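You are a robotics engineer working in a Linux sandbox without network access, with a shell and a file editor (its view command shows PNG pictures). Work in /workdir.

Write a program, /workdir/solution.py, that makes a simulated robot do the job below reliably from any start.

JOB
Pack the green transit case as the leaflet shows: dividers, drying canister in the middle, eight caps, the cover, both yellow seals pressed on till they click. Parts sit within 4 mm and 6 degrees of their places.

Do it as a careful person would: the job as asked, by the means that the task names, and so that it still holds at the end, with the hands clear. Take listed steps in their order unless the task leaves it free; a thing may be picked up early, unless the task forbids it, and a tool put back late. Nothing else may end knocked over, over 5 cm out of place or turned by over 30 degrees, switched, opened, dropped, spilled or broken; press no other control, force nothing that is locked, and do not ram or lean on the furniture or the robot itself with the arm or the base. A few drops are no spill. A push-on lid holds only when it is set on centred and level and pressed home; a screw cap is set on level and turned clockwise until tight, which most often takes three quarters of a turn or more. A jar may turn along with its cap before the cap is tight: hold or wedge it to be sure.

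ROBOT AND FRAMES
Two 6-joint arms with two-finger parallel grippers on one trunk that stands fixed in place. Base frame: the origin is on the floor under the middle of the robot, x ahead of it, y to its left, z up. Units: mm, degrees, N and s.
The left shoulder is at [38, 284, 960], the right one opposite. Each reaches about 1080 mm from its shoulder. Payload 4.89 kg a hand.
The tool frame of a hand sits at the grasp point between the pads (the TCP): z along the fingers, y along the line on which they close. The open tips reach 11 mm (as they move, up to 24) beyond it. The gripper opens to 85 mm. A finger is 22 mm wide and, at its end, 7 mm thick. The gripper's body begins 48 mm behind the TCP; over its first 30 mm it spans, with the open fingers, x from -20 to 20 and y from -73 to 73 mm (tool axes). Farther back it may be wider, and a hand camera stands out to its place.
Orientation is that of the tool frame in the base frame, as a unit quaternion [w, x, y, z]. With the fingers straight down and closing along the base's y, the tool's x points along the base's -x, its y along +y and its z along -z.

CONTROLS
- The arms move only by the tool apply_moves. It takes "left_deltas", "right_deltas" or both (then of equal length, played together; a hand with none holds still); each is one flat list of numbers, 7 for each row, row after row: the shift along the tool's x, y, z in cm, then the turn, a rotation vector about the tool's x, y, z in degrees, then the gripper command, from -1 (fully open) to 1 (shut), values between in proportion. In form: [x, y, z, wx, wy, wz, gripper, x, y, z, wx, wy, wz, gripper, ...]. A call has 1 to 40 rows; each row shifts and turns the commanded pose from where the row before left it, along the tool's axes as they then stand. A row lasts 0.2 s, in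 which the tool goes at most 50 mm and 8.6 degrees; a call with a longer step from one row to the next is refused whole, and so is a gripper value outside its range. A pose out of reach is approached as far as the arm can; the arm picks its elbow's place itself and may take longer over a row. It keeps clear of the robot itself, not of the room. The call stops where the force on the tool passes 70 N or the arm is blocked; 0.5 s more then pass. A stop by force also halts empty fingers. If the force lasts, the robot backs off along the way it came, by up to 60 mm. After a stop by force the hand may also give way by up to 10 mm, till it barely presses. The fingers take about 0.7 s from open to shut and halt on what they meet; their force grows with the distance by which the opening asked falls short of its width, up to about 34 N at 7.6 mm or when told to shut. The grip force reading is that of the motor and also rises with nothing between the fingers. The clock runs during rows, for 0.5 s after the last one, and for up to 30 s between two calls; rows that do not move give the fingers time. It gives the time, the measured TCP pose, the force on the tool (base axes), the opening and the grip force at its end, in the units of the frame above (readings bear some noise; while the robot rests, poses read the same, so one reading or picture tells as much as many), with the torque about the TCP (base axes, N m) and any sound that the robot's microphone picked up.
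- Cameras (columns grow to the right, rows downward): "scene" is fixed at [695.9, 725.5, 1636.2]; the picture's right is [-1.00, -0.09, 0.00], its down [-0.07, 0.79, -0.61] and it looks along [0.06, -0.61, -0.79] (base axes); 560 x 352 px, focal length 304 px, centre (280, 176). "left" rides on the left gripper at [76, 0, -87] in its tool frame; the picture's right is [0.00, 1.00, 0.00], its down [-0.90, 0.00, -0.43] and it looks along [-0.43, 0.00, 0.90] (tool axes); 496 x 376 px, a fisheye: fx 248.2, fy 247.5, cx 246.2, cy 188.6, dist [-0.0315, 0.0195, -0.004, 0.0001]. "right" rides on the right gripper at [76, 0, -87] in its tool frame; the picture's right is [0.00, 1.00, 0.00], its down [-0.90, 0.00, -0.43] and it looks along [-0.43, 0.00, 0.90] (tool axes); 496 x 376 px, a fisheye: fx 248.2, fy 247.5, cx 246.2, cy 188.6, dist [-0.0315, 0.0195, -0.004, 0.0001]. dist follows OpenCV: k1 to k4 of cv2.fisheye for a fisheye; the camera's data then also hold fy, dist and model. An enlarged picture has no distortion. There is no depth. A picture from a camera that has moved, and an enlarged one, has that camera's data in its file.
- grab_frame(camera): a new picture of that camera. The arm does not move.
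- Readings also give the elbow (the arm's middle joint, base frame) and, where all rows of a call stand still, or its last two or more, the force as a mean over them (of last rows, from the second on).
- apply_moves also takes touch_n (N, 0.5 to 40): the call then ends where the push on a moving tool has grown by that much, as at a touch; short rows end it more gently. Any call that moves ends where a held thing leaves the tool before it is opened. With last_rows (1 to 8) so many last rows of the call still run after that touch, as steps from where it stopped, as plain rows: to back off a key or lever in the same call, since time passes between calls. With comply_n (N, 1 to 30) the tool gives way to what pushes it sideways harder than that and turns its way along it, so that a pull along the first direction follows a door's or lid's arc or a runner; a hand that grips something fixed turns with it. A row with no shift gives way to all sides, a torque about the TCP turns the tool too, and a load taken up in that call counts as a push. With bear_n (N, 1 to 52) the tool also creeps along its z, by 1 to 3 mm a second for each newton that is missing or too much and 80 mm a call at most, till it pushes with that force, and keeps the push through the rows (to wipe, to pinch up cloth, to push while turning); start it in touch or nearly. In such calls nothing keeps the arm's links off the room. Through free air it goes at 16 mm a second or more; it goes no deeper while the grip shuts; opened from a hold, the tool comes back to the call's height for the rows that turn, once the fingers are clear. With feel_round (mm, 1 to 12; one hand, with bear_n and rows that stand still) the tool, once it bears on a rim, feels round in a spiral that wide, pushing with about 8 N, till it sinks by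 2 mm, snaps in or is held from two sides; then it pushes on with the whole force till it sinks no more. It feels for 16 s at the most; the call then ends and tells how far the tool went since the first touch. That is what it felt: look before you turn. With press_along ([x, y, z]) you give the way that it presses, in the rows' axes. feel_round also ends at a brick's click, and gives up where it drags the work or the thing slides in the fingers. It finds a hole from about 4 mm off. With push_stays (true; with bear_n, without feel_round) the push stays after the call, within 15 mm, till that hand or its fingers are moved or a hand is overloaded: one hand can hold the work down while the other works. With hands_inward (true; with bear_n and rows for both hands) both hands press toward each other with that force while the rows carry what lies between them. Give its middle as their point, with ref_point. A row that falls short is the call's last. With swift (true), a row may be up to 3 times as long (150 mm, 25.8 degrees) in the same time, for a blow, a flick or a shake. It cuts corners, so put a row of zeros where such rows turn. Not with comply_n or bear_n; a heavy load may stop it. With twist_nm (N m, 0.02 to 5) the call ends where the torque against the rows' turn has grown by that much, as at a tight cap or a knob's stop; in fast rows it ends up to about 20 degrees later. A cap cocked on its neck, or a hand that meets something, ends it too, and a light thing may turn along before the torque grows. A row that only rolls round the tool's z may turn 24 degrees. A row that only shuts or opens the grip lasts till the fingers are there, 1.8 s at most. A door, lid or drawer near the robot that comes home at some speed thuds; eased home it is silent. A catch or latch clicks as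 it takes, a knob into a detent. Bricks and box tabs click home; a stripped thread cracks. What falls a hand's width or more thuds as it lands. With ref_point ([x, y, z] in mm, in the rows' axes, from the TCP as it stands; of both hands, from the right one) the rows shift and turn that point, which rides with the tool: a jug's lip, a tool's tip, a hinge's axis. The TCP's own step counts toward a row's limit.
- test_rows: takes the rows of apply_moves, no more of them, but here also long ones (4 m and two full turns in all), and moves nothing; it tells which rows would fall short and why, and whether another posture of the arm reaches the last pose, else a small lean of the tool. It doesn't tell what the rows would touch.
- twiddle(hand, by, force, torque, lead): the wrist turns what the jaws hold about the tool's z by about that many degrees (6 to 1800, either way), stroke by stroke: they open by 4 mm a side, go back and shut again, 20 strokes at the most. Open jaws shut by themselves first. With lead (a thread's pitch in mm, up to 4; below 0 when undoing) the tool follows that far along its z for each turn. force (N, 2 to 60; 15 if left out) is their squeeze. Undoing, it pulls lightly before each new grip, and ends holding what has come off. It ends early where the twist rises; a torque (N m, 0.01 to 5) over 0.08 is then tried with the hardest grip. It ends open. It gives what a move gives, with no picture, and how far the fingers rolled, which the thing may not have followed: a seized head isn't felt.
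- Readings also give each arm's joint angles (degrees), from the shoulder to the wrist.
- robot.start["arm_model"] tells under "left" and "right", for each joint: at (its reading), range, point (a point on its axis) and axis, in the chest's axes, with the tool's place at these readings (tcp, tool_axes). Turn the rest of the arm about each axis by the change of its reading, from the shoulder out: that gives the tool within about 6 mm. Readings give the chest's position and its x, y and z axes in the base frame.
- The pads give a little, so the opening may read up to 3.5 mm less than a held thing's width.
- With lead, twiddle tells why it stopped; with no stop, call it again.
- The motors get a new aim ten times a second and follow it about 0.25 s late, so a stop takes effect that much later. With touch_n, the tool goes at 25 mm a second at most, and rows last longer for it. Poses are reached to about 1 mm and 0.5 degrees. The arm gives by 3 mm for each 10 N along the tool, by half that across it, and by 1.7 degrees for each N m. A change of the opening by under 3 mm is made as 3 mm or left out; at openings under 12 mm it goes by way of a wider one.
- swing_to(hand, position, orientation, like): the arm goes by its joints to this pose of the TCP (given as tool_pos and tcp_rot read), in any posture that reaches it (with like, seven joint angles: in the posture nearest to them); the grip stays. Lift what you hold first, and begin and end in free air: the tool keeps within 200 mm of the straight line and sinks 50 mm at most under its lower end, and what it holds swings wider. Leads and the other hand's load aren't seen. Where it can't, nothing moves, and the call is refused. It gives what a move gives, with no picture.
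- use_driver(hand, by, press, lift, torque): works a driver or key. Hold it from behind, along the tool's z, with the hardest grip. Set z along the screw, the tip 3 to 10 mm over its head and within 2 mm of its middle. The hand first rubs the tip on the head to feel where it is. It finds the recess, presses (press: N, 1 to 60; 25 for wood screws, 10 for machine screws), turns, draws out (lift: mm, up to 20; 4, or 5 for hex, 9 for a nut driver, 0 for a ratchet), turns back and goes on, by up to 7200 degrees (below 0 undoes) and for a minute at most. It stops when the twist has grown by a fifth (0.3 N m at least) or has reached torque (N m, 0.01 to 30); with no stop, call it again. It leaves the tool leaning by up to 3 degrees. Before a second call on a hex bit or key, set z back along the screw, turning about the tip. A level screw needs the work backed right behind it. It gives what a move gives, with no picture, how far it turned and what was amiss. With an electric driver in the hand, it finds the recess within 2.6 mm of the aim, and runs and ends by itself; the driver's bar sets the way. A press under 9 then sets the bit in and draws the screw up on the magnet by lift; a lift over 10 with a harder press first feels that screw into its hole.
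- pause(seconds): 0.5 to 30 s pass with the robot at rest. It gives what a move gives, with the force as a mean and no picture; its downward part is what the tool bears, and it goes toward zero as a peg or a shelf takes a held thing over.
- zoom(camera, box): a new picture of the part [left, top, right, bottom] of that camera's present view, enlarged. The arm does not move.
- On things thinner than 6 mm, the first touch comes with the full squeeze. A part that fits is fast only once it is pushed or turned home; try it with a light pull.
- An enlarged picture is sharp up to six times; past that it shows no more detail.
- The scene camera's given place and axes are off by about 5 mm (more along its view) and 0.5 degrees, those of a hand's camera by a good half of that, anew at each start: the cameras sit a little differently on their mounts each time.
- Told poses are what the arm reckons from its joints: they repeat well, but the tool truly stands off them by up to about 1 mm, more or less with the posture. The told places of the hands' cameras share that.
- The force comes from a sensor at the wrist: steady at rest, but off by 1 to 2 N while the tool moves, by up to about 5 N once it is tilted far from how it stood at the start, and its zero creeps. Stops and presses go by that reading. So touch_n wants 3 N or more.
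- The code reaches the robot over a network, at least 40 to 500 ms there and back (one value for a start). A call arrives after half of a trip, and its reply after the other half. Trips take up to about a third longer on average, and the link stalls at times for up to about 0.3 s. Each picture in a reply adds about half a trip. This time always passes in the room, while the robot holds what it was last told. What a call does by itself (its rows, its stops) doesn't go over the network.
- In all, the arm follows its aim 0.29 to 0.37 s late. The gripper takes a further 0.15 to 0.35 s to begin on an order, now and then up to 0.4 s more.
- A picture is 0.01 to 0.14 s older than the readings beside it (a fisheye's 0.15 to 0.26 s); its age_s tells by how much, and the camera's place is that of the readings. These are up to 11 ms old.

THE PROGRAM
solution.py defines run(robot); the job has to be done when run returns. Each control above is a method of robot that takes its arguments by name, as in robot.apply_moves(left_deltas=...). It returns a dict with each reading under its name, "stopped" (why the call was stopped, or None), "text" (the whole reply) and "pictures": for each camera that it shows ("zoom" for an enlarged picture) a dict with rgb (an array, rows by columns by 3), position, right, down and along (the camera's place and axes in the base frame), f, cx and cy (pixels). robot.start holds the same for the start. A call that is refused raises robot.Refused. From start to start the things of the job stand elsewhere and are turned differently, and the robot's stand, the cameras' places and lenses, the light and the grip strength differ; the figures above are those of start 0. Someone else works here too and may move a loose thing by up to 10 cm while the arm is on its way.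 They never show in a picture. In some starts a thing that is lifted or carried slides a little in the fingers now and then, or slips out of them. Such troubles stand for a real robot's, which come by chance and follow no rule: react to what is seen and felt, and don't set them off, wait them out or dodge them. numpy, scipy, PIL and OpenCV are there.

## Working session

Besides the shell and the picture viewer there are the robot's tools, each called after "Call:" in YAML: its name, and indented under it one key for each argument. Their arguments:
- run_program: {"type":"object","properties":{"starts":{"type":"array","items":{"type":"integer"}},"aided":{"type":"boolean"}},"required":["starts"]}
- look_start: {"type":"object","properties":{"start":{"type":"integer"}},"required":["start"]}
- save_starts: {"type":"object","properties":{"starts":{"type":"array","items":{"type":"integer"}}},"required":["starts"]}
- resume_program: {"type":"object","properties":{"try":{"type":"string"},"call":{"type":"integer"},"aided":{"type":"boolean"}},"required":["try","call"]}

Start 0 reads:
t: 0.0
left_tool_pos: [596.8, 198.2, 1059.9]
left_tcp_rot: [0.001, 0.0, 1.0, -0.001]
left_contact_force: [0.0, 0.0, 0.0]
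left_torque: [0.0, 0.0, 0.0]
left_width: 85.1
left_grip_force: 0.1
left_joint angles: [9.1, 10.8, 0.0, 90.3, 101.2, 89.9, 9.1]
left_elbow: [138.1, 399.9, 1376.8]
right_tool_pos: [537.6, -381.6, 1072.3]
right_tcp_rot: [0.0, 0.0, 1.0, 0.0]
right_contact_force: [0.0, 0.0, 0.0]
right_torque: [0.0, 0.0, 0.0]
right_width: 85.1
right_grip_force: 0.1
right_joint angles: [-11.7, -3.5, 0.0, 103.7, 100.3, 90.0, -11.6]
right_elbow: [35.9, -408.0, 1383.9]
chest position: [-0.0, -0.0, 959.9]
chest axes: [[1.0, 0.0, 0.0], [0.0, 1.0, 0.0], [0.0, 0.0, 1.0]]
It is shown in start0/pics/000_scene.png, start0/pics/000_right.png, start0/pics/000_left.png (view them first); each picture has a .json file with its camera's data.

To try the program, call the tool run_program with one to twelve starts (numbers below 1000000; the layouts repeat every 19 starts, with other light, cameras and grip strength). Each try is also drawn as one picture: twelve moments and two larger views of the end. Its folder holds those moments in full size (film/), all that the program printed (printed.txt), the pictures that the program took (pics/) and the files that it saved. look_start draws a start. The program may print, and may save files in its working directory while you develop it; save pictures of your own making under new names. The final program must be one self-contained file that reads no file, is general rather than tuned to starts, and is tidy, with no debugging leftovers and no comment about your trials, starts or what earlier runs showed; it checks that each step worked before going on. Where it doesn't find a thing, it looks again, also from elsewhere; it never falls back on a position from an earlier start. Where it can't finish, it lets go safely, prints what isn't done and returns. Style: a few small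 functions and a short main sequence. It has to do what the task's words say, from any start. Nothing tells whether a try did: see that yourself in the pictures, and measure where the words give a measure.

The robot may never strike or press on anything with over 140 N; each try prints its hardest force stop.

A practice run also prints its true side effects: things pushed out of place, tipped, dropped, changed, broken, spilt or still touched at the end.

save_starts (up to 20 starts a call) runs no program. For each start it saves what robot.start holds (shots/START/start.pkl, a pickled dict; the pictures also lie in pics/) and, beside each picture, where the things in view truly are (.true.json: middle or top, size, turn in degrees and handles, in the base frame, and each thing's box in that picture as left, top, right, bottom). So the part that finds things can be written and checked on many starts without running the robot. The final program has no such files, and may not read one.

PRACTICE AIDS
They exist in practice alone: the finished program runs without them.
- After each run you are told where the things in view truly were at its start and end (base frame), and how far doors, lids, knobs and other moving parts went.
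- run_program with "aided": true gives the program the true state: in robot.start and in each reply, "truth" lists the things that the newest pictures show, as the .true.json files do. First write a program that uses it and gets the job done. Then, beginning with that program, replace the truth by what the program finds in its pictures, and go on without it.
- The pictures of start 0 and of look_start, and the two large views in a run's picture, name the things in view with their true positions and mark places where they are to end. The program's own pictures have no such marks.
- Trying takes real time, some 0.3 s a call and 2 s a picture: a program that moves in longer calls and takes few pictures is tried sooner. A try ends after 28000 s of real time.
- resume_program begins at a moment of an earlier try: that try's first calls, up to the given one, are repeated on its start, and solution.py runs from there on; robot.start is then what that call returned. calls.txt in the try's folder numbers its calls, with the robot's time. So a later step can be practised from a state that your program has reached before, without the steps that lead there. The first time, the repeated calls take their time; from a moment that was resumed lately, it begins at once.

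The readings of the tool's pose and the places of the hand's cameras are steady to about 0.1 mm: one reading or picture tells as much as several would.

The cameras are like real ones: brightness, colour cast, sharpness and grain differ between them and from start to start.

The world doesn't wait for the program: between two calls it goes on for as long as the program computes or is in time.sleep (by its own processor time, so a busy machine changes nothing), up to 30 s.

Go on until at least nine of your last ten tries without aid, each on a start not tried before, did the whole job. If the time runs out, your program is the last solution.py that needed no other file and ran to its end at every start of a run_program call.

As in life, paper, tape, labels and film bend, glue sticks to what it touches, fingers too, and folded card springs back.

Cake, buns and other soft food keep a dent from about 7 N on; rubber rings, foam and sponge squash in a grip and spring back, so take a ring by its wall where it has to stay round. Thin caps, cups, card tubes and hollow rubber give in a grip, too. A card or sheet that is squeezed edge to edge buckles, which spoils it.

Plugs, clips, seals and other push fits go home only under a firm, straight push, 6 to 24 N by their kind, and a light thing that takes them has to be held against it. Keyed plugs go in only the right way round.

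```bash
cd /workdir; ls -laR . | head -50; cat start0/pics/*.json; nproc; free -g; python -c "import cv2, scipy, numpy, sys; print(cv2.__version__, scipy.__version__, numpy.__version__, sys.version)"
```

```text
.:
total 16
drwxr-xr-x  4 agent agent 4096 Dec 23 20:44 .
drwxr-xr-x 22 root  root  4096 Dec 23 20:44 ..
drwxr-xr-x  2 agent agent 4096 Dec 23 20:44 pics
drwxr-xr-x  3 agent agent 4096 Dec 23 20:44 start0

./pics:
total 8
drwxr-xr-x 2 agent agent 4096 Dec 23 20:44 .
drwxr-xr-x 4 agent agent 4096 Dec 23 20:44 ..

./start0:
total 12
drwxr-xr-x 3 agent agent 4096 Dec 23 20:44 .
drwxr-xr-x 4 agent agent 4096 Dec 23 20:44 ..
drwxr-xr-x 2 agent agent 4096 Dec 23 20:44 pics

./start0/pics:
total 876
drwxr-xr-x 2 agent agent   4096 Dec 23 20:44 .
drwxr-xr-x 3 agent agent   4096 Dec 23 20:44 ..
-rw-r--r-- 1 agent agent    270 Jan  1  1970 000_left.json
-rw-r--r-- 1 agent agent 292764 Jan  1  1970 000_left.png
-rw-r--r-- 1 agent agent    269 Jan  1  1970 000_right.json
-rw-r--r-- 1 agent agent 260318 Jan  1  1970 000_right.png
-rw-r--r-- 1 agent agent    196 Jan  1  1970 000_scene.json
-rw-r--r-- 1 agent agent 317105 Jan  1  1970 000_scene.png
{"position": [520.5, 198.1, 1145.6], "right": [-0.0017, 1.0, -0.0001], "down": [0.9024, 0.0015, 0.4308], "along": [0.4308, 0.0006, -0.9024], "f": 248.2, "cx": 246.2, "cy": 188.6, "fy": 247.5, "dist": [-0.0315, 0.0195, -0.004, 0.0001], "model": "fisheye", "age_s": 0.203}{"position": [461.8, -381.6, 1158.5], "right": [-0.001, 1.0, 0.0013], "down": [0.9033, 0.0004, 0.4292], "along": [0.4292, 0.0016, -0.9033], "f": 248.2, "cx": 246.2, "cy": 188.6, "fy": 247.5, "dist": [-0.0315, 0.0195, -0.004, 0.0001], "model": "fisheye", "age_s": 0.204}{"position": [695.9, 725.5, 1636.2], "right": [-0.9957, -0.0923, 0.0], "down": [-0.073, 0.7884, -0.6108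], "along": [0.0564, -0.6082, -0.7918], "f": 303.9, "cx": 280.0, "cy": 176.0, "age_s": 0.078}2
               total        used        free      shared  buff/cache   available
Mem:               3           0           3           0           0           3
Swap:              0           0           0
4.12.0 1.16.1 2.3.5 3.13.15 (main, Aug  5 2026, 12:25:43) [GCC 15.3.0]
```

View /workdir/start0/pics/000_scene.png

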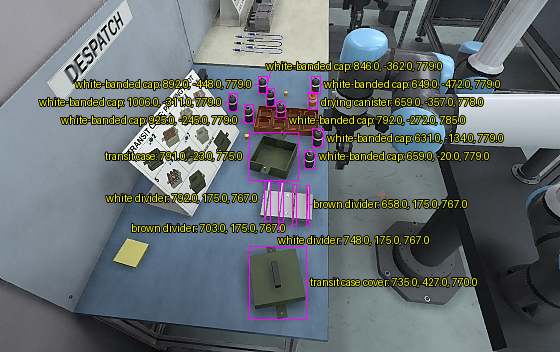

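View /workdir/start0/pics/000_right.png

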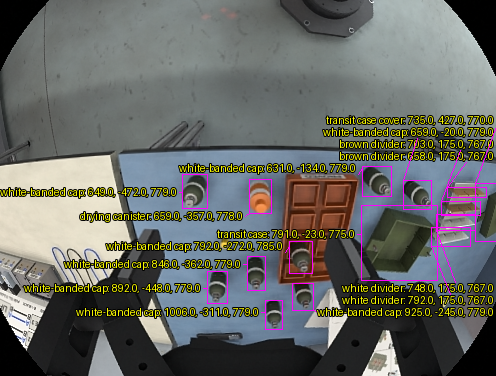

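View /workdir/start0/pics/000_left.png

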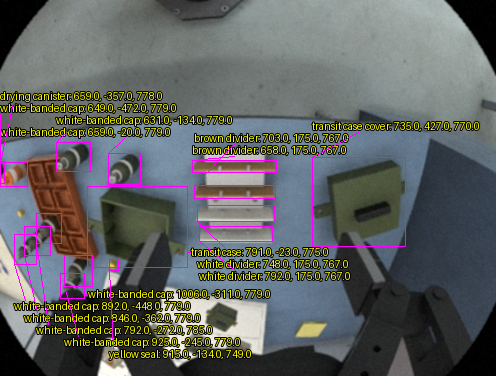

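Call:
save_starts:
  starts: [0,1,2,3,4,5,6,7,8,9,10,11,12,13,14,15,16,17,18]

```text
shots/0: start.pkl, pics/000_scene.true.json, pics/000_right.true.json, pics/000_left.true.json
shots/1: start.pkl, pics/000_scene.true.json, pics/000_right.true.json, pics/000_left.true.json
shots/2: start.pkl, pics/000_scene.true.json, pics/000_right.true.json, pics/000_left.true.json
shots/3: start.pkl, pics/000_scene.true.json, pics/000_right.true.json, pics/000_left.true.json
shots/4: start.pkl, pics/000_scene.true.json, pics/000_right.true.json, pics/000_left.true.json
shots/5: start.pkl, pics/000_scene.true.json, pics/000_right.true.json, pics/000_left.true.json
shots/6: start.pkl, pics/000_scene.true.json, pics/000_right.true.json, pics/000_left.true.json
shots/7: start.pkl, pics/000_scene.true.json, pics/000_right.true.json, pics/000_left.true.json
shots/8: start.pkl, pics/000_scene.true.json, pics/000_right.true.json, pics/000_left.true.json
shots/9: start.pkl, pics/000_scene.true.json, pics/000_right.true.json, pics/000_left.true.json
shots/10: start.pkl, pics/000_scene.true.json, pics/000_right.true.json, pics/000_left.true.json
shots/11: start.pkl, pics/000_scene.true.json, pics/000_right.true.json, pics/000_left.true.json
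shots/12: start.pkl, pics/000_scene.true.json, pics/000_right.true.json, pics/000_left.true.json
shots/13: start.pkl, pics/000_scene.true.json, pics/000_right.true.json, pics/000_left.true.json
shots/14: start.pkl, pics/000_scene.true.json, pics/000_right.true.json, pics/000_left.true.json
shots/15: start.pkl, pics/000_scene.true.json, pics/000_right.true.json, pics/000_left.true.json
shots/16: start.pkl, pics/000_scene.true.json, pics/000_right.true.json, pics/000_left.true.json
shots/17: start.pkl, pics/000_scene.true.json, pics/000_right.true.json, pics/000_left.true.json
shots/18: start.pkl, pics/000_scene.true.json, pics/000_right.true.json, pics/000_left.true.json
```

Call:
look_start:
  start: 1

```text
t: 0.0
left_tool_pos: [548.9, 114.3, 1082.6]
left_tcp_rot: [0.0, 0.0, 1.0, 0.0]
left_contact_force: [0.0, 0.0, 0.0]
left_torque: [0.0, 0.0, 0.0]
left_width: 85.2
left_grip_force: 0.1
left_joint angles: [18.6, 9.8, 0.0, 88.1, 97.9, 90.0, 18.6]
left_elbow: [126.1, 390.2, 1379.1]
right_tool_pos: [631.9, -482.6, 1068.1]
right_tcp_rot: [0.001, 0.001, 1.0, 0.0]
right_contact_force: [0.0, 0.0, 0.0]
right_torque: [0.0, 0.0, 0.0]
right_width: 85.2
right_grip_force: 0.0
right_joint angles: [-19.7, 9.9, 0.0, 90.1, 100.1, 90.0, -19.6]
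right_elbow: [130.9, -438.1, 1379.1]
chest position: [0.1, -0.0, 960.1]
chest axes: [[1.0, 0.0, 0.0], [0.0, 1.0, 0.0], [0.0, 0.0, 1.0]]
pictures: runs/002_start1/pics/000_scene.png, runs/002_start1/pics/000_right.png, runs/002_start1/pics/000_left.png
```

```bash
cd /workdir; ls -R shots/0; cat shots/0/pics/000_scene.true.json; echo; cat shots/0/pics/000_right.true.json; echo; cat shots/0/pics/000_left.true.json; python -c "
import pickle
s=pickle.load(open('shots/0/start.pkl','rb'))
for k,v in s.items():
    if k=='pictures':
        for c,p in v.items(): print(c,{a:(b.shape if a=='rgb' else b) for a,b in p.items()})
    else: print(k,repr(v))
"
```

```text
shots/0:
pics
start.pkl

shots/0/pics:
000_left.json
000_left.png
000_left.true.json
000_right.json
000_right.png
000_right.true.json
000_scene.json
000_scene.png
000_scene.true.json
{"time_s": 0.0, "things": [{"name": "transit case", "centre": [791.0, -23.0, 775.0], "size": [210.0, 141.0, 71.0], "yaw": 77.0, "tilt": 0, "foot_top_z": [740.0, 811.0], "box": [249, 132, 298, 180]}, {"name": "brown divider", "centre": [658.0, 175.0, 767.0], "size": [131.0, 3.0, 46.0], "yaw": -90.0, "tilt": 0, "foot_top_z": [744.0, 790.0], "box": [306, 185, 309, 225]}, {"name": "brown divider", "centre": [703.0, 175.0, 767.0], "size": [131.0, 3.0, 46.0], "yaw": -90.0, "tilt": 0, "foot_top_z": [744.0, 790.0], "box": [292, 184, 296, 224]}, {"name": "white divider", "centre": [748.0, 175.0, 767.0], "size": [131.0, 3.0, 46.0], "yaw": -90.0, "tilt": 0, "foot_top_z": [744.0, 790.0], "box": [278, 182, 283, 222]}, {"name": "white divider", "centre": [792.0, 175.0, 767.0], "size": [131.0, 3.0, 46.0], "yaw": -90.0, "tilt": 0, "foot_top_z": [744.0, 790.0], "box": [264, 181, 270, 221]}, {"name": "white-banded cap", "centre": [659.0, -20.0, 779.0],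 "size": [37.0, 36.0, 78.0], "yaw": 171.0, "tilt": 0, "foot_top_z": [740.0, 818.0], "box": [304, 150, 315, 168]}, {"name": "white-banded cap", "centre": [631.0, -134.0, 779.0], "size": [37.0, 36.0, 78.0], "yaw": -77.0, "tilt": 0, "foot_top_z": [740.0, 818.0], "box": [312, 128, 323, 147]}, {"name": "white-banded cap", "centre": [892.0, -448.0, 779.0], "size": [37.0, 36.0, 78.0], "yaw": -19.0, "tilt": 0, "foot_top_z": [740.0, 818.0], "box": [258, 76, 267, 93]}, {"name": "white-banded cap", "centre": [649.0, -472.0, 779.0], "size": [37.0, 36.0, 78.0], "yaw": 95.0, "tilt": 0, "foot_top_z": [740.0, 818.0], "box": [311, 76, 320, 93]}, {"name": "white-banded cap", "centre": [846.0, -362.0, 779.0], "size": [37.0, 36.0, 78.0], "yaw": -23.0, "tilt": 0, "foot_top_z": [740.0, 818.0], "box": [266, 88, 274, 106]}, {"name": "white-banded cap", "centre": [792.0, -272.0, 785.0], "size": [37.0, 36.0, 78.0], "yaw": -90.0, "tilt": 0, "foot_top_z": [746.0, 824.0], "box": [276, 101, 285, 117]}, {"name": "white-banded cap", "centre": [1006.0, -311.0, 779.0], "size": [37.0, 36.0, 78.0], "yaw": 44.0, "tilt": 0, "foot_top_z": [740.0, 818.0], "box": [228, 93, 237, 111]}, {"name": "white-banded cap", "centre": [925.0, -245.0, 779.0], "size": [37.0, 36.0, 78.0], "yaw": -126.0, "tilt": 0, "foot_top_z": [740.0, 818.0], "box": [244, 104, 253, 123]}, {"name": "drying canister", "centre": [659.0, -357.0, 778.0], "size": [36.0, 36.0, 76.0], "yaw": 6.0, "tilt": 0, "foot_top_z": [740.0, 816.0], "box": [308, 92, 317, 109]}, {"name": "transit case cover", "centre": [735.0, 427.0, 770.0], "size": [210.0, 141.0, 60.0], "yaw": 106.0, "tilt": 0, "foot_top_z": [740.0, 800.0], "box": [249, 246, 306, 319]}, {"name": "yellow seal", "centre": [915.0, -134.0, 749.0], "size": [17.0, 17.0, 18.0], "yaw": -173.0, "tilt": 0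, "foot_top_z": [740.0, 758.0]}]}
{"time_s": 0.0, "things": [{"name": "transit case", "centre": [791.0, -23.0, 775.0], "size": [210.0, 141.0, 71.0], "yaw": 77.0, "tilt": 0, "foot_top_z": [740.0, 811.0], "box": [361, 205, 437, 280]}, {"name": "brown divider", "centre": [658.0, 175.0, 767.0], "size": [131.0, 3.0, 46.0], "yaw": -90.0, "tilt": 0, "foot_top_z": [744.0, 790.0], "box": [447, 187, 486, 197]}, {"name": "brown divider", "centre": [703.0, 175.0, 767.0], "size": [131.0, 3.0, 46.0], "yaw": -90.0, "tilt": 0, "foot_top_z": [744.0, 790.0], "box": [441, 201, 480, 215]}, {"name": "white divider", "centre": [748.0, 175.0, 767.0], "size": [131.0, 3.0, 46.0], "yaw": -90.0, "tilt": 0, "foot_top_z": [744.0, 790.0], "box": [436, 214, 475, 230]}, {"name": "white divider", "centre": [792.0, 175.0, 767.0], "size": [131.0, 3.0, 46.0], "yaw": -90.0, "tilt": 0, "foot_top_z": [744.0, 790.0], "box": [431, 227, 470, 246]}, {"name": "white-banded cap", "centre": [659.0, -20.0, 779.0], "size": [37.0, 36.0, 78.0], "yaw": 171.0, "tilt": 0, "foot_top_z": [740.0, 818.0], "box": [403, 180, 431, 209]}, {"name": "white-banded cap", "centre": [631.0, -134.0, 779.0], "size": [37.0, 36.0, 78.0], "yaw": -77.0, "tilt": 0, "foot_top_z": [740.0, 818.0], "box": [362, 166, 391, 196]}, {"name": "white-banded cap", "centre": [892.0, -448.0, 779.0], "size": [37.0, 36.0, 78.0], "yaw": -19.0, "tilt": 0, "foot_top_z": [740.0, 818.0], "box": [207, 271, 227, 303]}, {"name": "white-banded cap", "centre": [649.0, -472.0, 779.0], "size": [37.0, 36.0, 78.0], "yaw": 95.0, "tilt": 0, "foot_top_z": [740.0, 818.0], "box": [182, 174, 207, 208]}, {"name": "white-banded cap", "centre": [846.0, -362.0, 779.0], "size": [37.0, 36.0, 78.0], "yaw": -23.0, "tilt": 0, "foot_top_z": [740.0, 818.0], "box": [247, 256, 265, 290]}, {"name":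 "white-banded cap", "centre": [792.0, -272.0, 785.0], "size": [37.0, 36.0, 78.0], "yaw": -90.0, "tilt": 0, "foot_top_z": [746.0, 824.0], "box": [289, 241, 312, 273]}, {"name": "white-banded cap", "centre": [1006.0, -311.0, 779.0], "size": [37.0, 36.0, 78.0], "yaw": 44.0, "tilt": 0, "foot_top_z": [740.0, 818.0], "box": [265, 300, 282, 329]}, {"name": "white-banded cap", "centre": [925.0, -245.0, 779.0], "size": [37.0, 36.0, 78.0], "yaw": -126.0, "tilt": 0, "foot_top_z": [740.0, 818.0], "box": [292, 283, 313, 310]}, {"name": "drying canister", "centre": [659.0, -357.0, 778.0], "size": [36.0, 36.0, 76.0], "yaw": 6.0, "tilt": 0, "foot_top_z": [740.0, 816.0], "box": [249, 179, 271, 213]}, {"name": "transit case cover", "centre": [735.0, 427.0, 770.0], "size": [210.0, 141.0, 60.0], "yaw": 106.0, "tilt": 0, "foot_top_z": [740.0, 800.0], "box": [475, 183, 518, 241]}, {"name": "yellow seal", "centre": [915.0, -134.0, 749.0], "size": [17.0, 17.0, 18.0], "yaw": -173.0, "tilt": 0, "foot_top_z": [740.0, 758.0]}]}
{"time_s": 0.0, "things": [{"name": "transit case", "centre": [791.0, -23.0, 775.0], "size": [210.0, 141.0, 71.0], "yaw": 77.0, "tilt": 0, "foot_top_z": [740.0, 811.0], "box": [87, 186, 187, 267]}, {"name": "brown divider", "centre": [658.0, 175.0, 767.0], "size": [131.0, 3.0, 46.0], "yaw": -90.0, "tilt": 0, "foot_top_z": [744.0, 790.0], "box": [192, 160, 276, 172]}, {"name": "brown divider", "centre": [703.0, 175.0, 767.0], "size": [131.0, 3.0, 46.0], "yaw": -90.0, "tilt": 0, "foot_top_z": [744.0, 790.0], "box": [194, 185, 275, 198]}, {"name": "white divider", "centre": [748.0, 175.0, 767.0], "size": [131.0, 3.0, 46.0], "yaw": -90.0, "tilt": 0, "foot_top_z": [744.0, 790.0], "box": [197, 205, 274, 221]}, {"name": "white divider", "centre": [792.0, 175.0, 767.0], "size": [131.0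, 3.0, 46.0], "yaw": -90.0, "tilt": 0, "foot_top_z": [744.0, 790.0], "box": [199, 226, 272, 241]}, {"name": "white-banded cap", "centre": [659.0, -20.0, 779.0], "size": [37.0, 36.0, 78.0], "yaw": 171.0, "tilt": 0, "foot_top_z": [740.0, 818.0], "box": [108, 153, 140, 184]}, {"name": "white-banded cap", "centre": [631.0, -134.0, 779.0], "size": [37.0, 36.0, 78.0], "yaw": -77.0, "tilt": 0, "foot_top_z": [740.0, 818.0], "box": [56, 142, 90, 171]}, {"name": "white-banded cap", "centre": [892.0, -448.0, 779.0], "size": [37.0, 36.0, 78.0], "yaw": -19.0, "tilt": 0, "foot_top_z": [740.0, 818.0], "box": [14, 234, 36, 264]}, {"name": "white-banded cap", "centre": [649.0, -472.0, 779.0], "size": [37.0, 36.0, 78.0], "yaw": 95.0, "tilt": 0, "foot_top_z": [740.0, 818.0], "box": [-21, 161, 4, 183]}, {"name": "white-banded cap", "centre": [846.0, -362.0, 779.0], "size": [37.0, 36.0, 78.0], "yaw": -23.0, "tilt": 0, "foot_top_z": [740.0, 818.0], "box": [24, 226, 50, 255]}, {"name": "white-banded cap", "centre": [792.0, -272.0, 785.0], "size": [37.0, 36.0, 78.0], "yaw": -90.0, "tilt": 0, "foot_top_z": [746.0, 824.0], "box": [36, 213, 61, 243]}, {"name": "white-banded cap", "centre": [1006.0, -311.0, 779.0], "size": [37.0, 36.0, 78.0], "yaw": 44.0, "tilt": 0, "foot_top_z": [740.0, 818.0], "box": [60, 273, 84, 298]}, {"name": "white-banded cap", "centre": [925.0, -245.0, 779.0], "size": [37.0, 36.0, 78.0], "yaw": -126.0, "tilt": 0, "foot_top_z": [740.0, 818.0], "box": [64, 255, 92, 286]}, {"name": "drying canister", "centre": [659.0, -357.0, 778.0], "size": [36.0, 36.0, 76.0], "yaw": 6.0, "tilt": 0, "foot_top_z": [740.0, 816.0], "box": [0, 162, 27, 186]}, {"name": "transit case cover", "centre": [735.0, 427.0, 770.0], "size": [210.0, 141.0, 60.0], "yaw": 106.0, "tilt": 0, "foot_top_z": [740.0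, 800.0], "box": [312, 157, 405, 246]}, {"name": "yellow seal", "centre": [915.0, -134.0, 749.0], "size": [17.0, 17.0, 18.0], "yaw": -173.0, "tilt": 0, "foot_top_z": [740.0, 758.0], "box": [109, 259, 118, 270]}]}stopped None
text 't: 0.0\nleft_tool_pos: [596.8, 198.2, 1059.9]\nleft_tcp_rot: [0.001, 0.0, 1.0, -0.001]\nleft_contact_force: [0.0, 0.0, 0.0]\nleft_torque: [0.0, 0.0, 0.0]\nleft_width: 85.1\nleft_grip_force: 0.1\nleft_joint angles: [9.1, 10.8, 0.0, 90.3, 101.2, 89.9, 9.1]\nleft_elbow: [138.1, 399.9, 1376.8]\nright_tool_pos: [537.6, -381.6, 1072.3]\nright_tcp_rot: [0.0, 0.0, 1.0, 0.0]\nright_contact_force: [0.0, 0.0, 0.0]\nright_torque: [0.0, 0.0, 0.0]\nright_width: 85.1\nright_grip_force: 0.1\nright_joint angles: [-11.7, -3.5, 0.0, 103.7, 100.3, 90.0, -11.6]\nright_elbow: [35.9, -408.0, 1383.9]\nchest position: [-0.0, -0.0, 959.9]\nchest axes: [[1.0, 0.0, 0.0], [0.0, 1.0, 0.0], [0.0, 0.0, 1.0]]'
t 0.0
left_tool_pos [596.8, 198.2, 1059.9]
left_tcp_rot [0.001, 0.0, 1.0, -0.001]
left_contact_force [0.0, 0.0, 0.0]
left_torque [0.0, 0.0, 0.0]
left_width 85.1
left_grip_force 0.1
left_joint angles [9.1, 10.8, 0.0, 90.3, 101.2, 89.9, 9.1]
left_elbow [138.1, 399.9, 1376.8]
right_tool_pos [537.6, -381.6, 1072.3]
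right_tcp_rot [0.0, 0.0, 1.0, 0.0]
right_contact_force [0.0, 0.0, 0.0]
right_torque [0.0, 0.0, 0.0]
right_width 85.1
right_grip_force 0.1
right_joint angles [-11.7, -3.5, 0.0, 103.7, 100.3, 90.0, -11.6]
right_elbow [35.9, -408.0, 1383.9]
chest position [-0.0, -0.0, 959.9]
chest axes [[1.0, 0.0, 0.0], [0.0, 1.0, 0.0], [0.0, 0.0, 1.0]]
scene {'position': array([ 695.9,  725.5, 1636.2]), 'right': array([-0.9957, -0.0923,  0.    ]), 'down': array([-0.073 ,  0.7884, -0.6108]), 'along': array([ 0.0564, -0.6082, -0.7918]), 'f': 303.9, 'cx': 280.0, 'cy': 176.0, 'age_s': 0.078, 'rgb': (352, 560, 3)}
right {'position': array([ 461.8, -381.6, 1158.5]), 'right': array([-0.001 ,  1.    ,  0.0013]), 'down': array([9.033e-01, 4.000e-04, 4.292e-01]), 'along': array([ 0.4292,  0.0016, -0.9033]), 'f': 248.2, 'cx': 246.2, 'cy': 188.6, 'fy': 247.5, 'dist': array([-0.0315,  0.0195, -0.004 ,  0.0001]), 'model': 'fisheye', 'age_s': 0.204, 'rgb': (376, 496, 3)}
left {'position': array([ 520.5,  198.1, 1145.6]), 'right': array([-1.7e-03,  1.0e+00, -1.0e-04]), 'down': array([0.9024, 0.0015, 0.4308]), 'along': array([ 4.308e-01,  6.000e-04, -9.024e-01]), 'f': 248.2, 'cx': 246.2, 'cy': 188.6, 'fy': 247.5, 'dist': array([-0.0315,  0.0195, -0.004 ,  0.0001]), 'model': 'fisheye', 'age_s': 0.203, 'rgb': (376, 496, 3)}
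arm_model {'left': {'at': [9.09, 10.84, 0.0, 90.27, 101.2, 89.94, 9.1], 'range': [[-170.0, 170.0], [-95.0, 112.0], [0.0, 0.0], [2.0, 164.0], [-66.0, 273.0], [-170.0, 170.0], [-175.0, 175.0]], 'point': [[60.0, 420.0, 0.0], [38.2, 283.7, 0.0], [38.2, 283.7, 0.0], [137.8, 400.5, 417.4], [517.7, 339.7, 341.8], [497.6, 214.3, 341.8], [596.5, 198.4, 242.0]], 'axis': [[0.0, 0.0, -1.0], [0.158, 0.9874, 0.0], [0.0, 0.0, 0.0], [0.158, 0.9874, 0.0], [-0.158, -0.9874, 0.0], [0.9874, -0.158, 0.0015], [-0.0013, 0.0012, 1.0]], 'slides': [False, False, False, False, False, False, False], 'tcp': [596.7, 198.2, 99.9], 'tool_axes': [[-1.0, -0.0002, -0.0013], [-0.0002, 1.0, -0.0012], [0.0013, -0.0012, -1.0]]}, 'right': {'at': [-11.66, -3.45, 0.0, 103.75, 100.27, 89.99, -11.63], 'range': [[-170.0, 170.0], [-95.0, 112.0], [0.0, 0.0], [2.0, 164.0], [-66.0, 273.0], [-170.0, 170.0], [-175.0, 175.0]], 'point': [[60.0, -420.0, 0.0], [87.9, -284.8, 0.0], [87.9, -284.8, 0.0], [36.4, -408.0, 424.2], [414.1, -485.9, 354.2], [439.8, -361.6, 354.2], [537.7, -381.7, 254.1]], 'axis': [[0.0, 0.0, 1.0], [0.2021, 0.9794, 0.0], [0.0, 0.0, 0.0], [0.2021, 0.9794, 0.0], [-0.2021, -0.9794, 0.0], [-0.9794, 0.2021, 0.0004], [-0.0004, 0.0002, -1.0]], 'slides': [False, False, False, False, False, False, False], 'tcp': [537.6, -381.7, 112.1], 'tool_axes': [[-1.0, 0.0005, 0.0004], [0.0005, 1.0, 0.0002], [-0.0004, 0.0002, -1.0]]}}
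```

```bash
cd /workdir; mkdir -p dev; cat > dev/mont.py <<'E'
import pickle,numpy as np,cv2,sys
def load(i): return pickle.load(open(f'/workdir/shots/{i}/start.pkl','rb'))
if __name__=='__main__':
    ims=[load(i)['pictures']['scene']['rgb'] for i in range(19)]+[np.zeros((352,560,3),np.uint8)]*5
    for k in range(3):
        m=np.vstack([np.hstack(ims[k*9+r*3:k*9+r*3+3]) for r in range(3 if k<2 else 1)])
        cv2.imwrite(f'/workdir/dev/sc{k}.png',m[...,::-1])
    s=load(0)
    for c in ['scene','left','right']:
        cv2.imwrite(f'/workdir/dev/s0_{c}.png',cv2.resize(s['pictures'][c]['rgb'],None,fx=3,fy=3,interpolation=cv2.INTER_CUBIC)[...,::-1])
E
python dev/mont.py
python - <<'E'
import json
for i in range(19):
    th={}
    for c in ['scene','left','right']:
        for t in json.load(open(f'/workdir/shots/{i}/pics/000_{c}.true.json'))['things']:
            th[(t['name'],tuple(t['centre']))]=t
    print('---',i)
    for t in sorted(th.values(),key=lambda t:t['name']):
        if 'cap' in t['name']: continue
        print('  ',t['name'],t['centre'],t['size'],t['yaw'],t['foot_top_z'], {k:v for k,v in t.items() if k not in('name','centre','size','yaw','foot_top_z','box','tilt')})
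    print('   caps',[[int(a) for a in t['centre']] for t in th.values() if 'cap' in t['name']], {tuple(t['size']) for t in th.values() if 'cap' in t['name']})
E
```

```text
--- 0
   brown divider [658.0, 175.0, 767.0] [131.0, 3.0, 46.0] -90.0 [744.0, 790.0] {}
   brown divider [703.0, 175.0, 767.0] [131.0, 3.0, 46.0] -90.0 [744.0, 790.0] {}
   drying canister [659.0, -357.0, 778.0] [36.0, 36.0, 76.0] 6.0 [740.0, 816.0] {}
   transit case [791.0, -23.0, 775.0] [210.0, 141.0, 71.0] 77.0 [740.0, 811.0] {}
   transit case cover [735.0, 427.0, 770.0] [210.0, 141.0, 60.0] 106.0 [740.0, 800.0] {}
   white divider [748.0, 175.0, 767.0] [131.0, 3.0, 46.0] -90.0 [744.0, 790.0] {}
   white divider [792.0, 175.0, 767.0] [131.0, 3.0, 46.0] -90.0 [744.0, 790.0] {}
   yellow seal [915.0, -134.0, 749.0] [17.0, 17.0, 18.0] -173.0 [740.0, 758.0] {}
   caps [[659, -20, 779], [631, -134, 779], [892, -448, 779], [649, -472, 779], [846, -362, 779], [792, -272, 785], [1006, -311, 779], [925, -245, 779]] {(37.0, 36.0, 78.0)}
--- 1
   brown divider [658.0, 175.0, 767.0] [131.0, 3.0, 46.0] -90.0 [744.0, 790.0] {}
   brown divider [703.0, 175.0, 767.0] [131.0, 3.0, 46.0] -90.0 [744.0, 790.0] {}
   drying canister [669.0, -409.0, 778.0] [36.0, 36.0, 76.0] -165.0 [740.0, 816.0] {}
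   transit case [770.0, -30.0, 775.0] [210.0, 141.0, 71.0] -102.0 [740.0, 811.0] {}
   transit case cover [866.0, 386.0, 770.0] [210.0, 141.0, 60.0] 57.0 [740.0, 800.0] {}
   white divider [748.0, 175.0, 767.0] [131.0, 3.0, 46.0] -90.0 [744.0, 790.0] {}
   white divider [792.0, 175.0, 767.0] [131.0, 3.0, 46.0] -90.0 [744.0, 790.0] {}
   yellow seal [832.0, -402.0, 749.0] [17.0, 17.0, 18.0] 4.0 [740.0, 758.0] {}
   caps [[665, -208, 785], [606, -186, 779], [632, -56, 779], [748, -488, 779], [997, -291, 779], [791, -271, 785], [905, -19, 779], [906, -121, 779]] {(37.0, 36.0, 78.0)}
--- 2
   brown divider [708.0, 125.0, 767.0] [131.0, 3.0, 46.0] -90.0 [744.0, 790.0] {}
   brown divider [752.0, 125.0, 767.0] [131.0, 3.0, 46.0] -90.0 [744.0, 790.0] {}
   drying canister [1017.0, -219.0, 778.0] [36.0, 36.0, 76.0] 149.0 [740.0, 816.0] {}
   transit case [856.0, -99.0, 775.0] [210.0, 141.0, 71.0] -92.0 [740.0, 811.0] {}
   transit case cover [844.0, 354.0, 770.0] [210.0, 141.0, 60.0] -60.0 [740.0, 800.0] {}
   white divider [797.0, 125.0, 767.0] [131.0, 3.0, 46.0] -90.0 [744.0, 790.0] {}
   white divider [842.0, 125.0, 767.0] [131.0, 3.0, 46.0] -90.0 [744.0, 790.0] {}
   yellow seal [911.0, -418.0, 749.0] [17.0, 17.0, 18.0] -10.0 [740.0, 758.0] {}
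   caps [[646, -283, 779], [723, -85, 779], [852, -476, 779], [719, -509, 779], [740, -402, 779], [994, -429, 779], [1015, -18, 779], [907, -260, 785]] {(37.0, 36.0, 78.0)}
--- 3
   brown divider [657.0, 125.0, 767.0] [131.0, 3.0, 46.0] -90.0 [744.0, 790.0] {}
   brown divider [702.0, 125.0, 767.0] [131.0, 3.0, 46.0] -90.0 [744.0, 790.0] {}
   drying canister [780.0, -562.0, 778.0] [36.0, 36.0, 76.0] -36.0 [740.0, 816.0] {}
   transit case [756.0, -79.0, 775.0] [210.0, 141.0, 71.0] -79.0 [740.0, 811.0] {}
   transit case cover [756.0, 349.0, 770.0] [210.0, 141.0, 60.0] 44.0 [740.0, 800.0] {}
   white divider [747.0, 125.0, 767.0] [131.0, 3.0, 46.0] -90.0 [744.0, 790.0] {}
   white divider [792.0, 125.0, 767.0] [131.0, 3.0, 46.0] -90.0 [744.0, 790.0] {}
   yellow seal [760.0, -502.0, 749.0] [17.0, 17.0, 18.0] -57.0 [740.0, 758.0] {}
   caps [[626, -38, 779], [612, -117, 779], [759, -427, 779], [643, -431, 779], [928, -47, 779], [867, -429, 779], [942, -167, 779], [855, -322, 785]] {(37.0, 36.0, 78.0)}
--- 4
   brown divider [757.0, 175.0, 767.0] [131.0, 3.0, 46.0] -90.0 [744.0, 790.0] {}
   brown divider [802.0, 175.0, 767.0] [131.0, 3.0, 46.0] -90.0 [744.0, 790.0] {}
   drying canister [859.0, -491.0, 778.0] [36.0, 36.0, 76.0] 7.0 [740.0, 816.0] {}
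   transit case [892.0, -47.0, 775.0] [210.0, 141.0, 71.0] -88.0 [740.0, 811.0] {}
   transit case cover [944.0, 407.0, 770.0] [210.0, 141.0, 60.0] -177.0 [740.0, 800.0] {}
   white divider [847.0, 175.0, 767.0] [131.0, 3.0, 46.0] -90.0 [744.0, 790.0] {}
   white divider [892.0, 175.0, 767.0] [131.0, 3.0, 46.0] -90.0 [744.0, 790.0] {}
   yellow seal [747.0, -46.0, 749.0] [17.0, 17.0, 18.0] 115.0 [740.0, 758.0] {}
   caps [[750, -126, 779], [757, -418, 779], [867, -379, 779], [946, -357, 779], [892, -208, 785], [1056, -250, 779], [972, 100, 779], [1029, -96, 779]] {(37.0, 36.0, 78.0)}
--- 5
   brown divider [707.0, 125.0, 767.0] [131.0, 3.0, 46.0] -90.0 [744.0, 790.0] {}
   brown divider [752.0, 125.0, 767.0] [131.0, 3.0, 46.0] -90.0 [744.0, 790.0] {}
   drying canister [916.0, -479.0, 778.0] [36.0, 36.0, 76.0] -104.0 [740.0, 816.0] {}
   transit case [849.0, -86.0, 775.0] [210.0, 141.0, 71.0] -83.0 [740.0, 811.0] {}
   transit case cover [816.0, 306.0, 770.0] [210.0, 141.0, 60.0] -175.0 [740.0, 800.0] {}
   white divider [797.0, 125.0, 767.0] [131.0, 3.0, 46.0] -90.0 [744.0, 790.0] {}
   white divider [842.0, 125.0, 767.0] [131.0, 3.0, 46.0] -90.0 [744.0, 790.0] {}
   yellow seal [723.0, 29.0, 749.0] [17.0, 17.0, 18.0] 91.0 [740.0, 758.0] {}
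   caps [[658, -260, 779], [714, -414, 779], [720, -33, 779], [977, -371, 779], [842, -259, 785], [851, -421, 779], [965, -286, 779], [984, -75, 779]] {(37.0, 36.0, 78.0)}
--- 6
   brown divider [658.0, 175.0, 767.0] [131.0, 3.0, 46.0] -90.0 [744.0, 790.0] {}
   brown divider [703.0, 175.0, 767.0] [131.0, 3.0, 46.0] -90.0 [744.0, 790.0] {}
   drying canister [879.0, -435.0, 778.0] [36.0, 36.0, 76.0] 46.0 [740.0, 816.0] {}
   transit case [806.0, -15.0, 775.0] [210.0, 141.0, 71.0] -91.0 [740.0, 811.0] {}
   transit case cover [903.0, 343.0, 770.0] [210.0, 141.0, 60.0] 91.0 [740.0, 800.0] {}
   white divider [748.0, 175.0, 767.0] [131.0, 3.0, 46.0] -90.0 [744.0, 790.0] {}
   white divider [793.0, 175.0, 767.0] [131.0, 3.0, 46.0] -90.0 [744.0, 790.0] {}
   yellow seal [711.0, -436.0, 749.0] [17.0, 17.0, 18.0] 100.0 [740.0, 758.0] {}
   caps [[633, 65, 779], [608, -261, 779], [975, -223, 779], [656, -90, 779], [790, -193, 785], [955, -39, 779], [956, -169, 779], [959, -332, 779]] {(37.0, 36.0, 78.0)}
--- 7
   brown divider [657.0, 175.0, 767.0] [131.0, 3.0, 46.0] -90.0 [744.0, 790.0] {}
   brown divider [702.0, 175.0, 767.0] [131.0, 3.0, 46.0] -90.0 [744.0, 790.0] {}
   drying canister [853.0, -457.0, 778.0] [36.0, 36.0, 76.0] 37.0 [740.0, 816.0] {}
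   transit case [785.0, -30.0, 775.0] [210.0, 141.0, 71.0] -90.0 [740.0, 811.0] {}
   transit case cover [796.0, 391.0, 770.0] [210.0, 141.0, 60.0] 156.0 [740.0, 800.0] {}
   white divider [747.0, 175.0, 767.0] [131.0, 3.0, 46.0] -90.0 [744.0, 790.0] {}
   white divider [792.0, 175.0, 767.0] [131.0, 3.0, 46.0] -90.0 [744.0, 790.0] {}
   yellow seal [922.0, -426.0, 749.0] [17.0, 17.0, 18.0] 161.0 [740.0, 758.0] {}
   caps [[727, -499, 779], [708, -361, 779], [896, -134, 779], [922, -13, 779], [940, -246, 779], [1034, -252, 779], [900, 97, 779], [869, -373, 779]] {(37.0, 36.0, 78.0)}
--- 8
   brown divider [658.0, 175.0, 767.0] [131.0, 3.0, 46.0] -90.0 [744.0, 790.0] {}
   brown divider [703.0, 175.0, 767.0] [131.0, 3.0, 46.0] -90.0 [744.0, 790.0] {}
   drying canister [789.0, -425.0, 778.0] [36.0, 36.0, 76.0] -105.0 [740.0, 816.0] {}
   transit case [768.0, -27.0, 775.0] [210.0, 141.0, 71.0] -93.0 [740.0, 811.0] {}
   transit case cover [735.0, 365.0, 770.0] [210.0, 141.0, 60.0] -86.0 [740.0, 800.0] {}
   white divider [748.0, 175.0, 767.0] [131.0, 3.0, 46.0] -90.0 [744.0, 790.0] {}
   white divider [792.0, 175.0, 767.0] [131.0, 3.0, 46.0] -90.0 [744.0, 790.0] {}
   yellow seal [654.0, -39.0, 749.0] [17.0, 17.0, 18.0] 75.0 [740.0, 758.0] {}
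   caps [[631, 65, 779], [752, -515, 779], [626, -390, 779], [639, -126, 779], [912, -118, 779], [845, -361, 779], [951, -26, 779], [940, -233, 779]] {(37.0, 36.0, 78.0)}
--- 9
   brown divider [658.0, 125.0, 767.0] [131.0, 3.0, 46.0] -90.0 [744.0, 790.0] {}
   brown divider [703.0, 125.0, 767.0] [131.0, 3.0, 46.0] -90.0 [744.0, 790.0] {}
   drying canister [873.0, -500.0, 778.0] [36.0, 36.0, 76.0] -164.0 [740.0, 816.0] {}
   transit case [821.0, -98.0, 775.0] [210.0, 141.0, 71.0] -88.0 [740.0, 811.0] {}
   transit case cover [809.0, 382.0, 770.0] [210.0, 141.0, 60.0] 26.0 [740.0, 800.0] {}
   white divider [748.0, 125.0, 767.0] [131.0, 3.0, 46.0] -90.0 [744.0, 790.0] {}
   white divider [792.0, 125.0, 767.0] [131.0, 3.0, 46.0] -90.0 [744.0, 790.0] {}
   yellow seal [813.0, -515.0, 749.0] [17.0, 17.0, 18.0] 107.0 [740.0, 758.0] {}
   caps [[665, -402, 779], [698, -143, 779], [664, -548, 779], [802, -413, 779], [808, -257, 785], [808, -320, 785], [1036, -296, 779], [940, -433, 779]] {(37.0, 36.0, 78.0)}
--- 10
   brown divider [658.0, 175.0, 767.0] [131.0, 3.0, 46.0] -90.0 [744.0, 790.0] {}
   brown divider [703.0, 175.0, 767.0] [131.0, 3.0, 46.0] -90.0 [744.0, 790.0] {}
   drying canister [922.0, -388.0, 778.0] [36.0, 36.0, 76.0] 168.0 [740.0, 816.0] {}
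   transit case [785.0, -30.0, 775.0] [210.0, 141.0, 71.0] -90.0 [740.0, 811.0] {}
   transit case cover [816.0, 407.0, 770.0] [210.0, 141.0, 60.0] -109.0 [740.0, 800.0] {}
   white divider [748.0, 175.0, 767.0] [131.0, 3.0, 46.0] -90.0 [744.0, 790.0] {}
   white divider [793.0, 175.0, 767.0] [131.0, 3.0, 46.0] -90.0 [744.0, 790.0] {}
   yellow seal [597.0, -279.0, 749.0] [17.0, 17.0, 18.0] -97.0 [740.0, 758.0] {}
   caps [[699, -381, 779], [703, -489, 779], [658, -39, 779], [790, -355, 779], [913, -115, 779], [789, -262, 785], [931, -274, 779], [907, -14, 779]] {(37.0, 36.0, 78.0)}
--- 11
   brown divider [658.0, 75.0, 767.0] [131.0, 3.0, 46.0] -90.0 [744.0, 790.0] {}
   brown divider [703.0, 75.0, 767.0] [131.0, 3.0, 46.0] -90.0 [744.0, 790.0] {}
   drying canister [867.0, -525.0, 778.0] [36.0, 36.0, 76.0] 35.0 [740.0, 816.0] {}
   transit case [778.0, -142.0, 775.0] [210.0, 141.0, 71.0] -94.0 [740.0, 811.0] {}
   transit case cover [837.0, 284.0, 770.0] [210.0, 141.0, 60.0] -25.0 [740.0, 800.0] {}
   white divider [748.0, 75.0, 767.0] [131.0, 3.0, 46.0] -90.0 [744.0, 790.0] {}
   white divider [792.0, 75.0, 767.0] [131.0, 3.0, 46.0] -90.0 [744.0, 790.0] {}
   yellow seal [752.0, -443.0, 749.0] [17.0, 17.0, 18.0] -116.0 [740.0, 758.0] {}
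   caps [[655, -210, 779], [641, -66, 779], [933, -14, 779], [670, -544, 779], [943, -331, 779], [948, -557, 779], [941, -89, 779], [946, -425, 779]] {(37.0, 36.0, 78.0)}
--- 12
   brown divider [708.0, 175.0, 767.0] [131.0, 3.0, 46.0] -90.0 [744.0, 790.0] {}
   brown divider [753.0, 175.0, 767.0] [131.0, 3.0, 46.0] -90.0 [744.0, 790.0] {}
   drying canister [726.0, -520.0, 778.0] [36.0, 36.0, 76.0] -12.0 [740.0, 816.0] {}
   transit case [817.0, -25.0, 775.0] [210.0, 141.0, 71.0] -93.0 [740.0, 811.0] {}
   transit case cover [778.0, 402.0, 770.0] [210.0, 141.0, 60.0] -166.0 [740.0, 800.0] {}
   white divider [798.0, 175.0, 767.0] [131.0, 3.0, 46.0] -90.0 [744.0, 790.0] {}
   white divider [843.0, 175.0, 767.0] [131.0, 3.0, 46.0] -90.0 [744.0, 790.0] {}
   yellow seal [745.0, -351.0, 749.0] [17.0, 17.0, 18.0] -42.0 [740.0, 758.0] {}
   caps [[698, -109, 779], [696, -413, 779], [687, 32, 779], [819, -409, 779], [898, -327, 779], [960, -17, 779], [947, 75, 779], [957, -354, 779]] {(37.0, 36.0, 78.0)}
--- 13
   brown divider [658.0, 175.0, 767.0] [131.0, 3.0, 46.0] -90.0 [744.0, 790.0] {}
   brown divider [703.0, 175.0, 767.0] [131.0, 3.0, 46.0] -90.0 [744.0, 790.0] {}
   drying canister [661.0, -430.0, 778.0] [36.0, 36.0, 76.0] 26.0 [740.0, 816.0] {}
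   transit case [811.0, -5.0, 775.0] [210.0, 141.0, 71.0] -168.0 [740.0, 811.0] {}
   transit case cover [794.0, 333.0, 770.0] [210.0, 141.0, 60.0] 3.0 [740.0, 800.0] {}
   white divider [748.0, 175.0, 767.0] [131.0, 3.0, 46.0] -90.0 [744.0, 790.0] {}
   white divider [793.0, 175.0, 767.0] [131.0, 3.0, 46.0] -90.0 [744.0, 790.0] {}
   yellow seal [753.0, -434.0, 749.0] [17.0, 17.0, 18.0] 167.0 [740.0, 758.0] {}
   caps [[651, -78, 779], [608, -208, 779], [937, -227, 779], [932, -405, 779], [832, -437, 779], [792, -272, 785], [906, -139, 779], [945, -319, 779]] {(37.0, 36.0, 78.0)}
--- 14
   brown divider [708.0, 125.0, 767.0] [131.0, 3.0, 46.0] -90.0 [744.0, 790.0] {}
   brown divider [752.0, 125.0, 767.0] [131.0, 3.0, 46.0] -90.0 [744.0, 790.0] {}
   drying canister [758.0, -510.0, 778.0] [36.0, 36.0, 76.0] 68.0 [740.0, 816.0] {}
   transit case [795.0, -102.0, 775.0] [210.0, 141.0, 71.0] -14.0 [740.0, 811.0] {}
   transit case cover [799.0, 324.0, 770.0] [210.0, 141.0, 60.0] 163.0 [740.0, 800.0] {}
   white divider [797.0, 125.0, 767.0] [131.0, 3.0, 46.0] -90.0 [744.0, 790.0] {}
   white divider [842.0, 125.0, 767.0] [131.0, 3.0, 46.0] -90.0 [744.0, 790.0] {}
   yellow seal [872.0, -416.0, 749.0] [17.0, 17.0, 18.0] 26.0 [740.0, 758.0] {}
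   caps [[654, -261, 779], [680, -469, 779], [812, -413, 779], [1032, -425, 779], [842, -258, 785], [936, -417, 779], [1002, -256, 779], [1042, -347, 779]] {(37.0, 36.0, 78.0)}
--- 15
   brown divider [707.0, 175.0, 767.0] [131.0, 3.0, 46.0] -90.0 [744.0, 790.0] {}
   brown divider [752.0, 175.0, 767.0] [131.0, 3.0, 46.0] -90.0 [744.0, 790.0] {}
   drying canister [760.0, -352.0, 778.0] [36.0, 36.0, 76.0] 30.0 [740.0, 816.0] {}
   transit case [894.0, -30.0, 775.0] [210.0, 141.0, 71.0] 105.0 [740.0, 811.0] {}
   transit case cover [894.0, 381.0, 770.0] [210.0, 141.0, 60.0] -159.0 [740.0, 800.0] {}
   white divider [797.0, 175.0, 767.0] [131.0, 3.0, 46.0] -90.0 [744.0, 790.0] {}
   white divider [842.0, 175.0, 767.0] [131.0, 3.0, 46.0] -90.0 [744.0, 790.0] {}
   yellow seal [922.0, -398.0, 749.0] [17.0, 17.0, 18.0] 175.0 [740.0, 758.0] {}
   caps [[758, -75, 779], [702, 41, 779], [678, -26, 779], [731, -440, 779], [825, -207, 785], [989, -437, 779], [1016, -286, 779], [890, -268, 785]] {(37.0, 36.0, 78.0)}
--- 16
   brown divider [707.0, 175.0, 767.0] [131.0, 3.0, 46.0] -90.0 [744.0, 790.0] {}
   brown divider [752.0, 175.0, 767.0] [131.0, 3.0, 46.0] -90.0 [744.0, 790.0] {}
   drying canister [885.0, -354.0, 778.0] [36.0, 36.0, 76.0] -159.0 [740.0, 816.0] {}
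   transit case [835.0, -30.0, 775.0] [210.0, 141.0, 71.0] -90.0 [740.0, 811.0] {}
   transit case cover [926.0, 371.0, 770.0] [210.0, 141.0, 60.0] 18.0 [740.0, 800.0] {}
   white divider [797.0, 175.0, 767.0] [131.0, 3.0, 46.0] -90.0 [744.0, 790.0] {}
   white divider [842.0, 175.0, 767.0] [131.0, 3.0, 46.0] -90.0 [744.0, 790.0] {}
   yellow seal [739.0, -391.0, 749.0] [17.0, 17.0, 18.0] -103.0 [740.0, 758.0] {}
   caps [[701, 7, 779], [690, -152, 779], [689, -65, 779], [991, -133, 779], [818, -208, 785], [819, -271, 785], [1023, 8, 779], [1056, -336, 779]] {(37.0, 36.0, 78.0)}
--- 17
   brown divider [658.0, 125.0, 767.0] [131.0, 3.0, 46.0] -90.0 [744.0, 790.0] {}
   brown divider [703.0, 125.0, 767.0] [131.0, 3.0, 46.0] -90.0 [744.0, 790.0] {}
   drying canister [731.0, -182.0, 778.0] [36.0, 36.0, 76.0] 48.0 [740.0, 816.0] {}
   transit case [790.0, -47.0, 775.0] [210.0, 141.0, 71.0] 10.0 [740.0, 811.0] {}
   transit case cover [881.0, 369.0, 770.0] [210.0, 141.0, 60.0] 53.0 [740.0, 800.0] {}
   white divider [748.0, 125.0, 767.0] [131.0, 3.0, 46.0] -90.0 [744.0, 790.0] {}
   white divider [793.0, 125.0, 767.0] [131.0, 3.0, 46.0] -90.0 [744.0, 790.0] {}
   yellow seal [832.0, -184.0, 749.0] [17.0, 17.0, 18.0] -21.0 [740.0, 758.0] {}
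   caps [[608, -291, 779], [732, -498, 779], [682, -400, 779], [973, -405, 779], [929, -176, 779], [840, -450, 779], [939, -256, 779], [855, -322, 785]] {(37.0, 36.0, 78.0)}
--- 18
   brown divider [708.0, 175.0, 767.0] [131.0, 3.0, 46.0] -90.0 [744.0, 790.0] {}
   brown divider [752.0, 175.0, 767.0] [131.0, 3.0, 46.0] -90.0 [744.0, 790.0] {}
   drying canister [969.0, -421.0, 778.0] [36.0, 36.0, 76.0] 164.0 [740.0, 816.0] {}
   transit case [836.0, -32.0, 775.0] [210.0, 141.0, 71.0] -94.0 [740.0, 811.0] {}
   transit case cover [889.0, 393.0, 770.0] [210.0, 141.0, 60.0] -136.0 [740.0, 800.0] {}
   white divider [797.0, 175.0, 767.0] [131.0, 3.0, 46.0] -90.0 [744.0, 790.0] {}
   white divider [842.0, 175.0, 767.0] [131.0, 3.0, 46.0] -90.0 [744.0, 790.0] {}
   yellow seal [828.0, -398.0, 749.0] [17.0, 17.0, 18.0] 41.0 [740.0, 758.0] {}
   caps [[686, -134, 779], [695, 14, 779], [758, -243, 785], [711, -496, 779], [980, 10, 779], [955, -132, 779], [975, -351, 779], [885, -303, 785]] {(37.0, 36.0, 78.0)}
```

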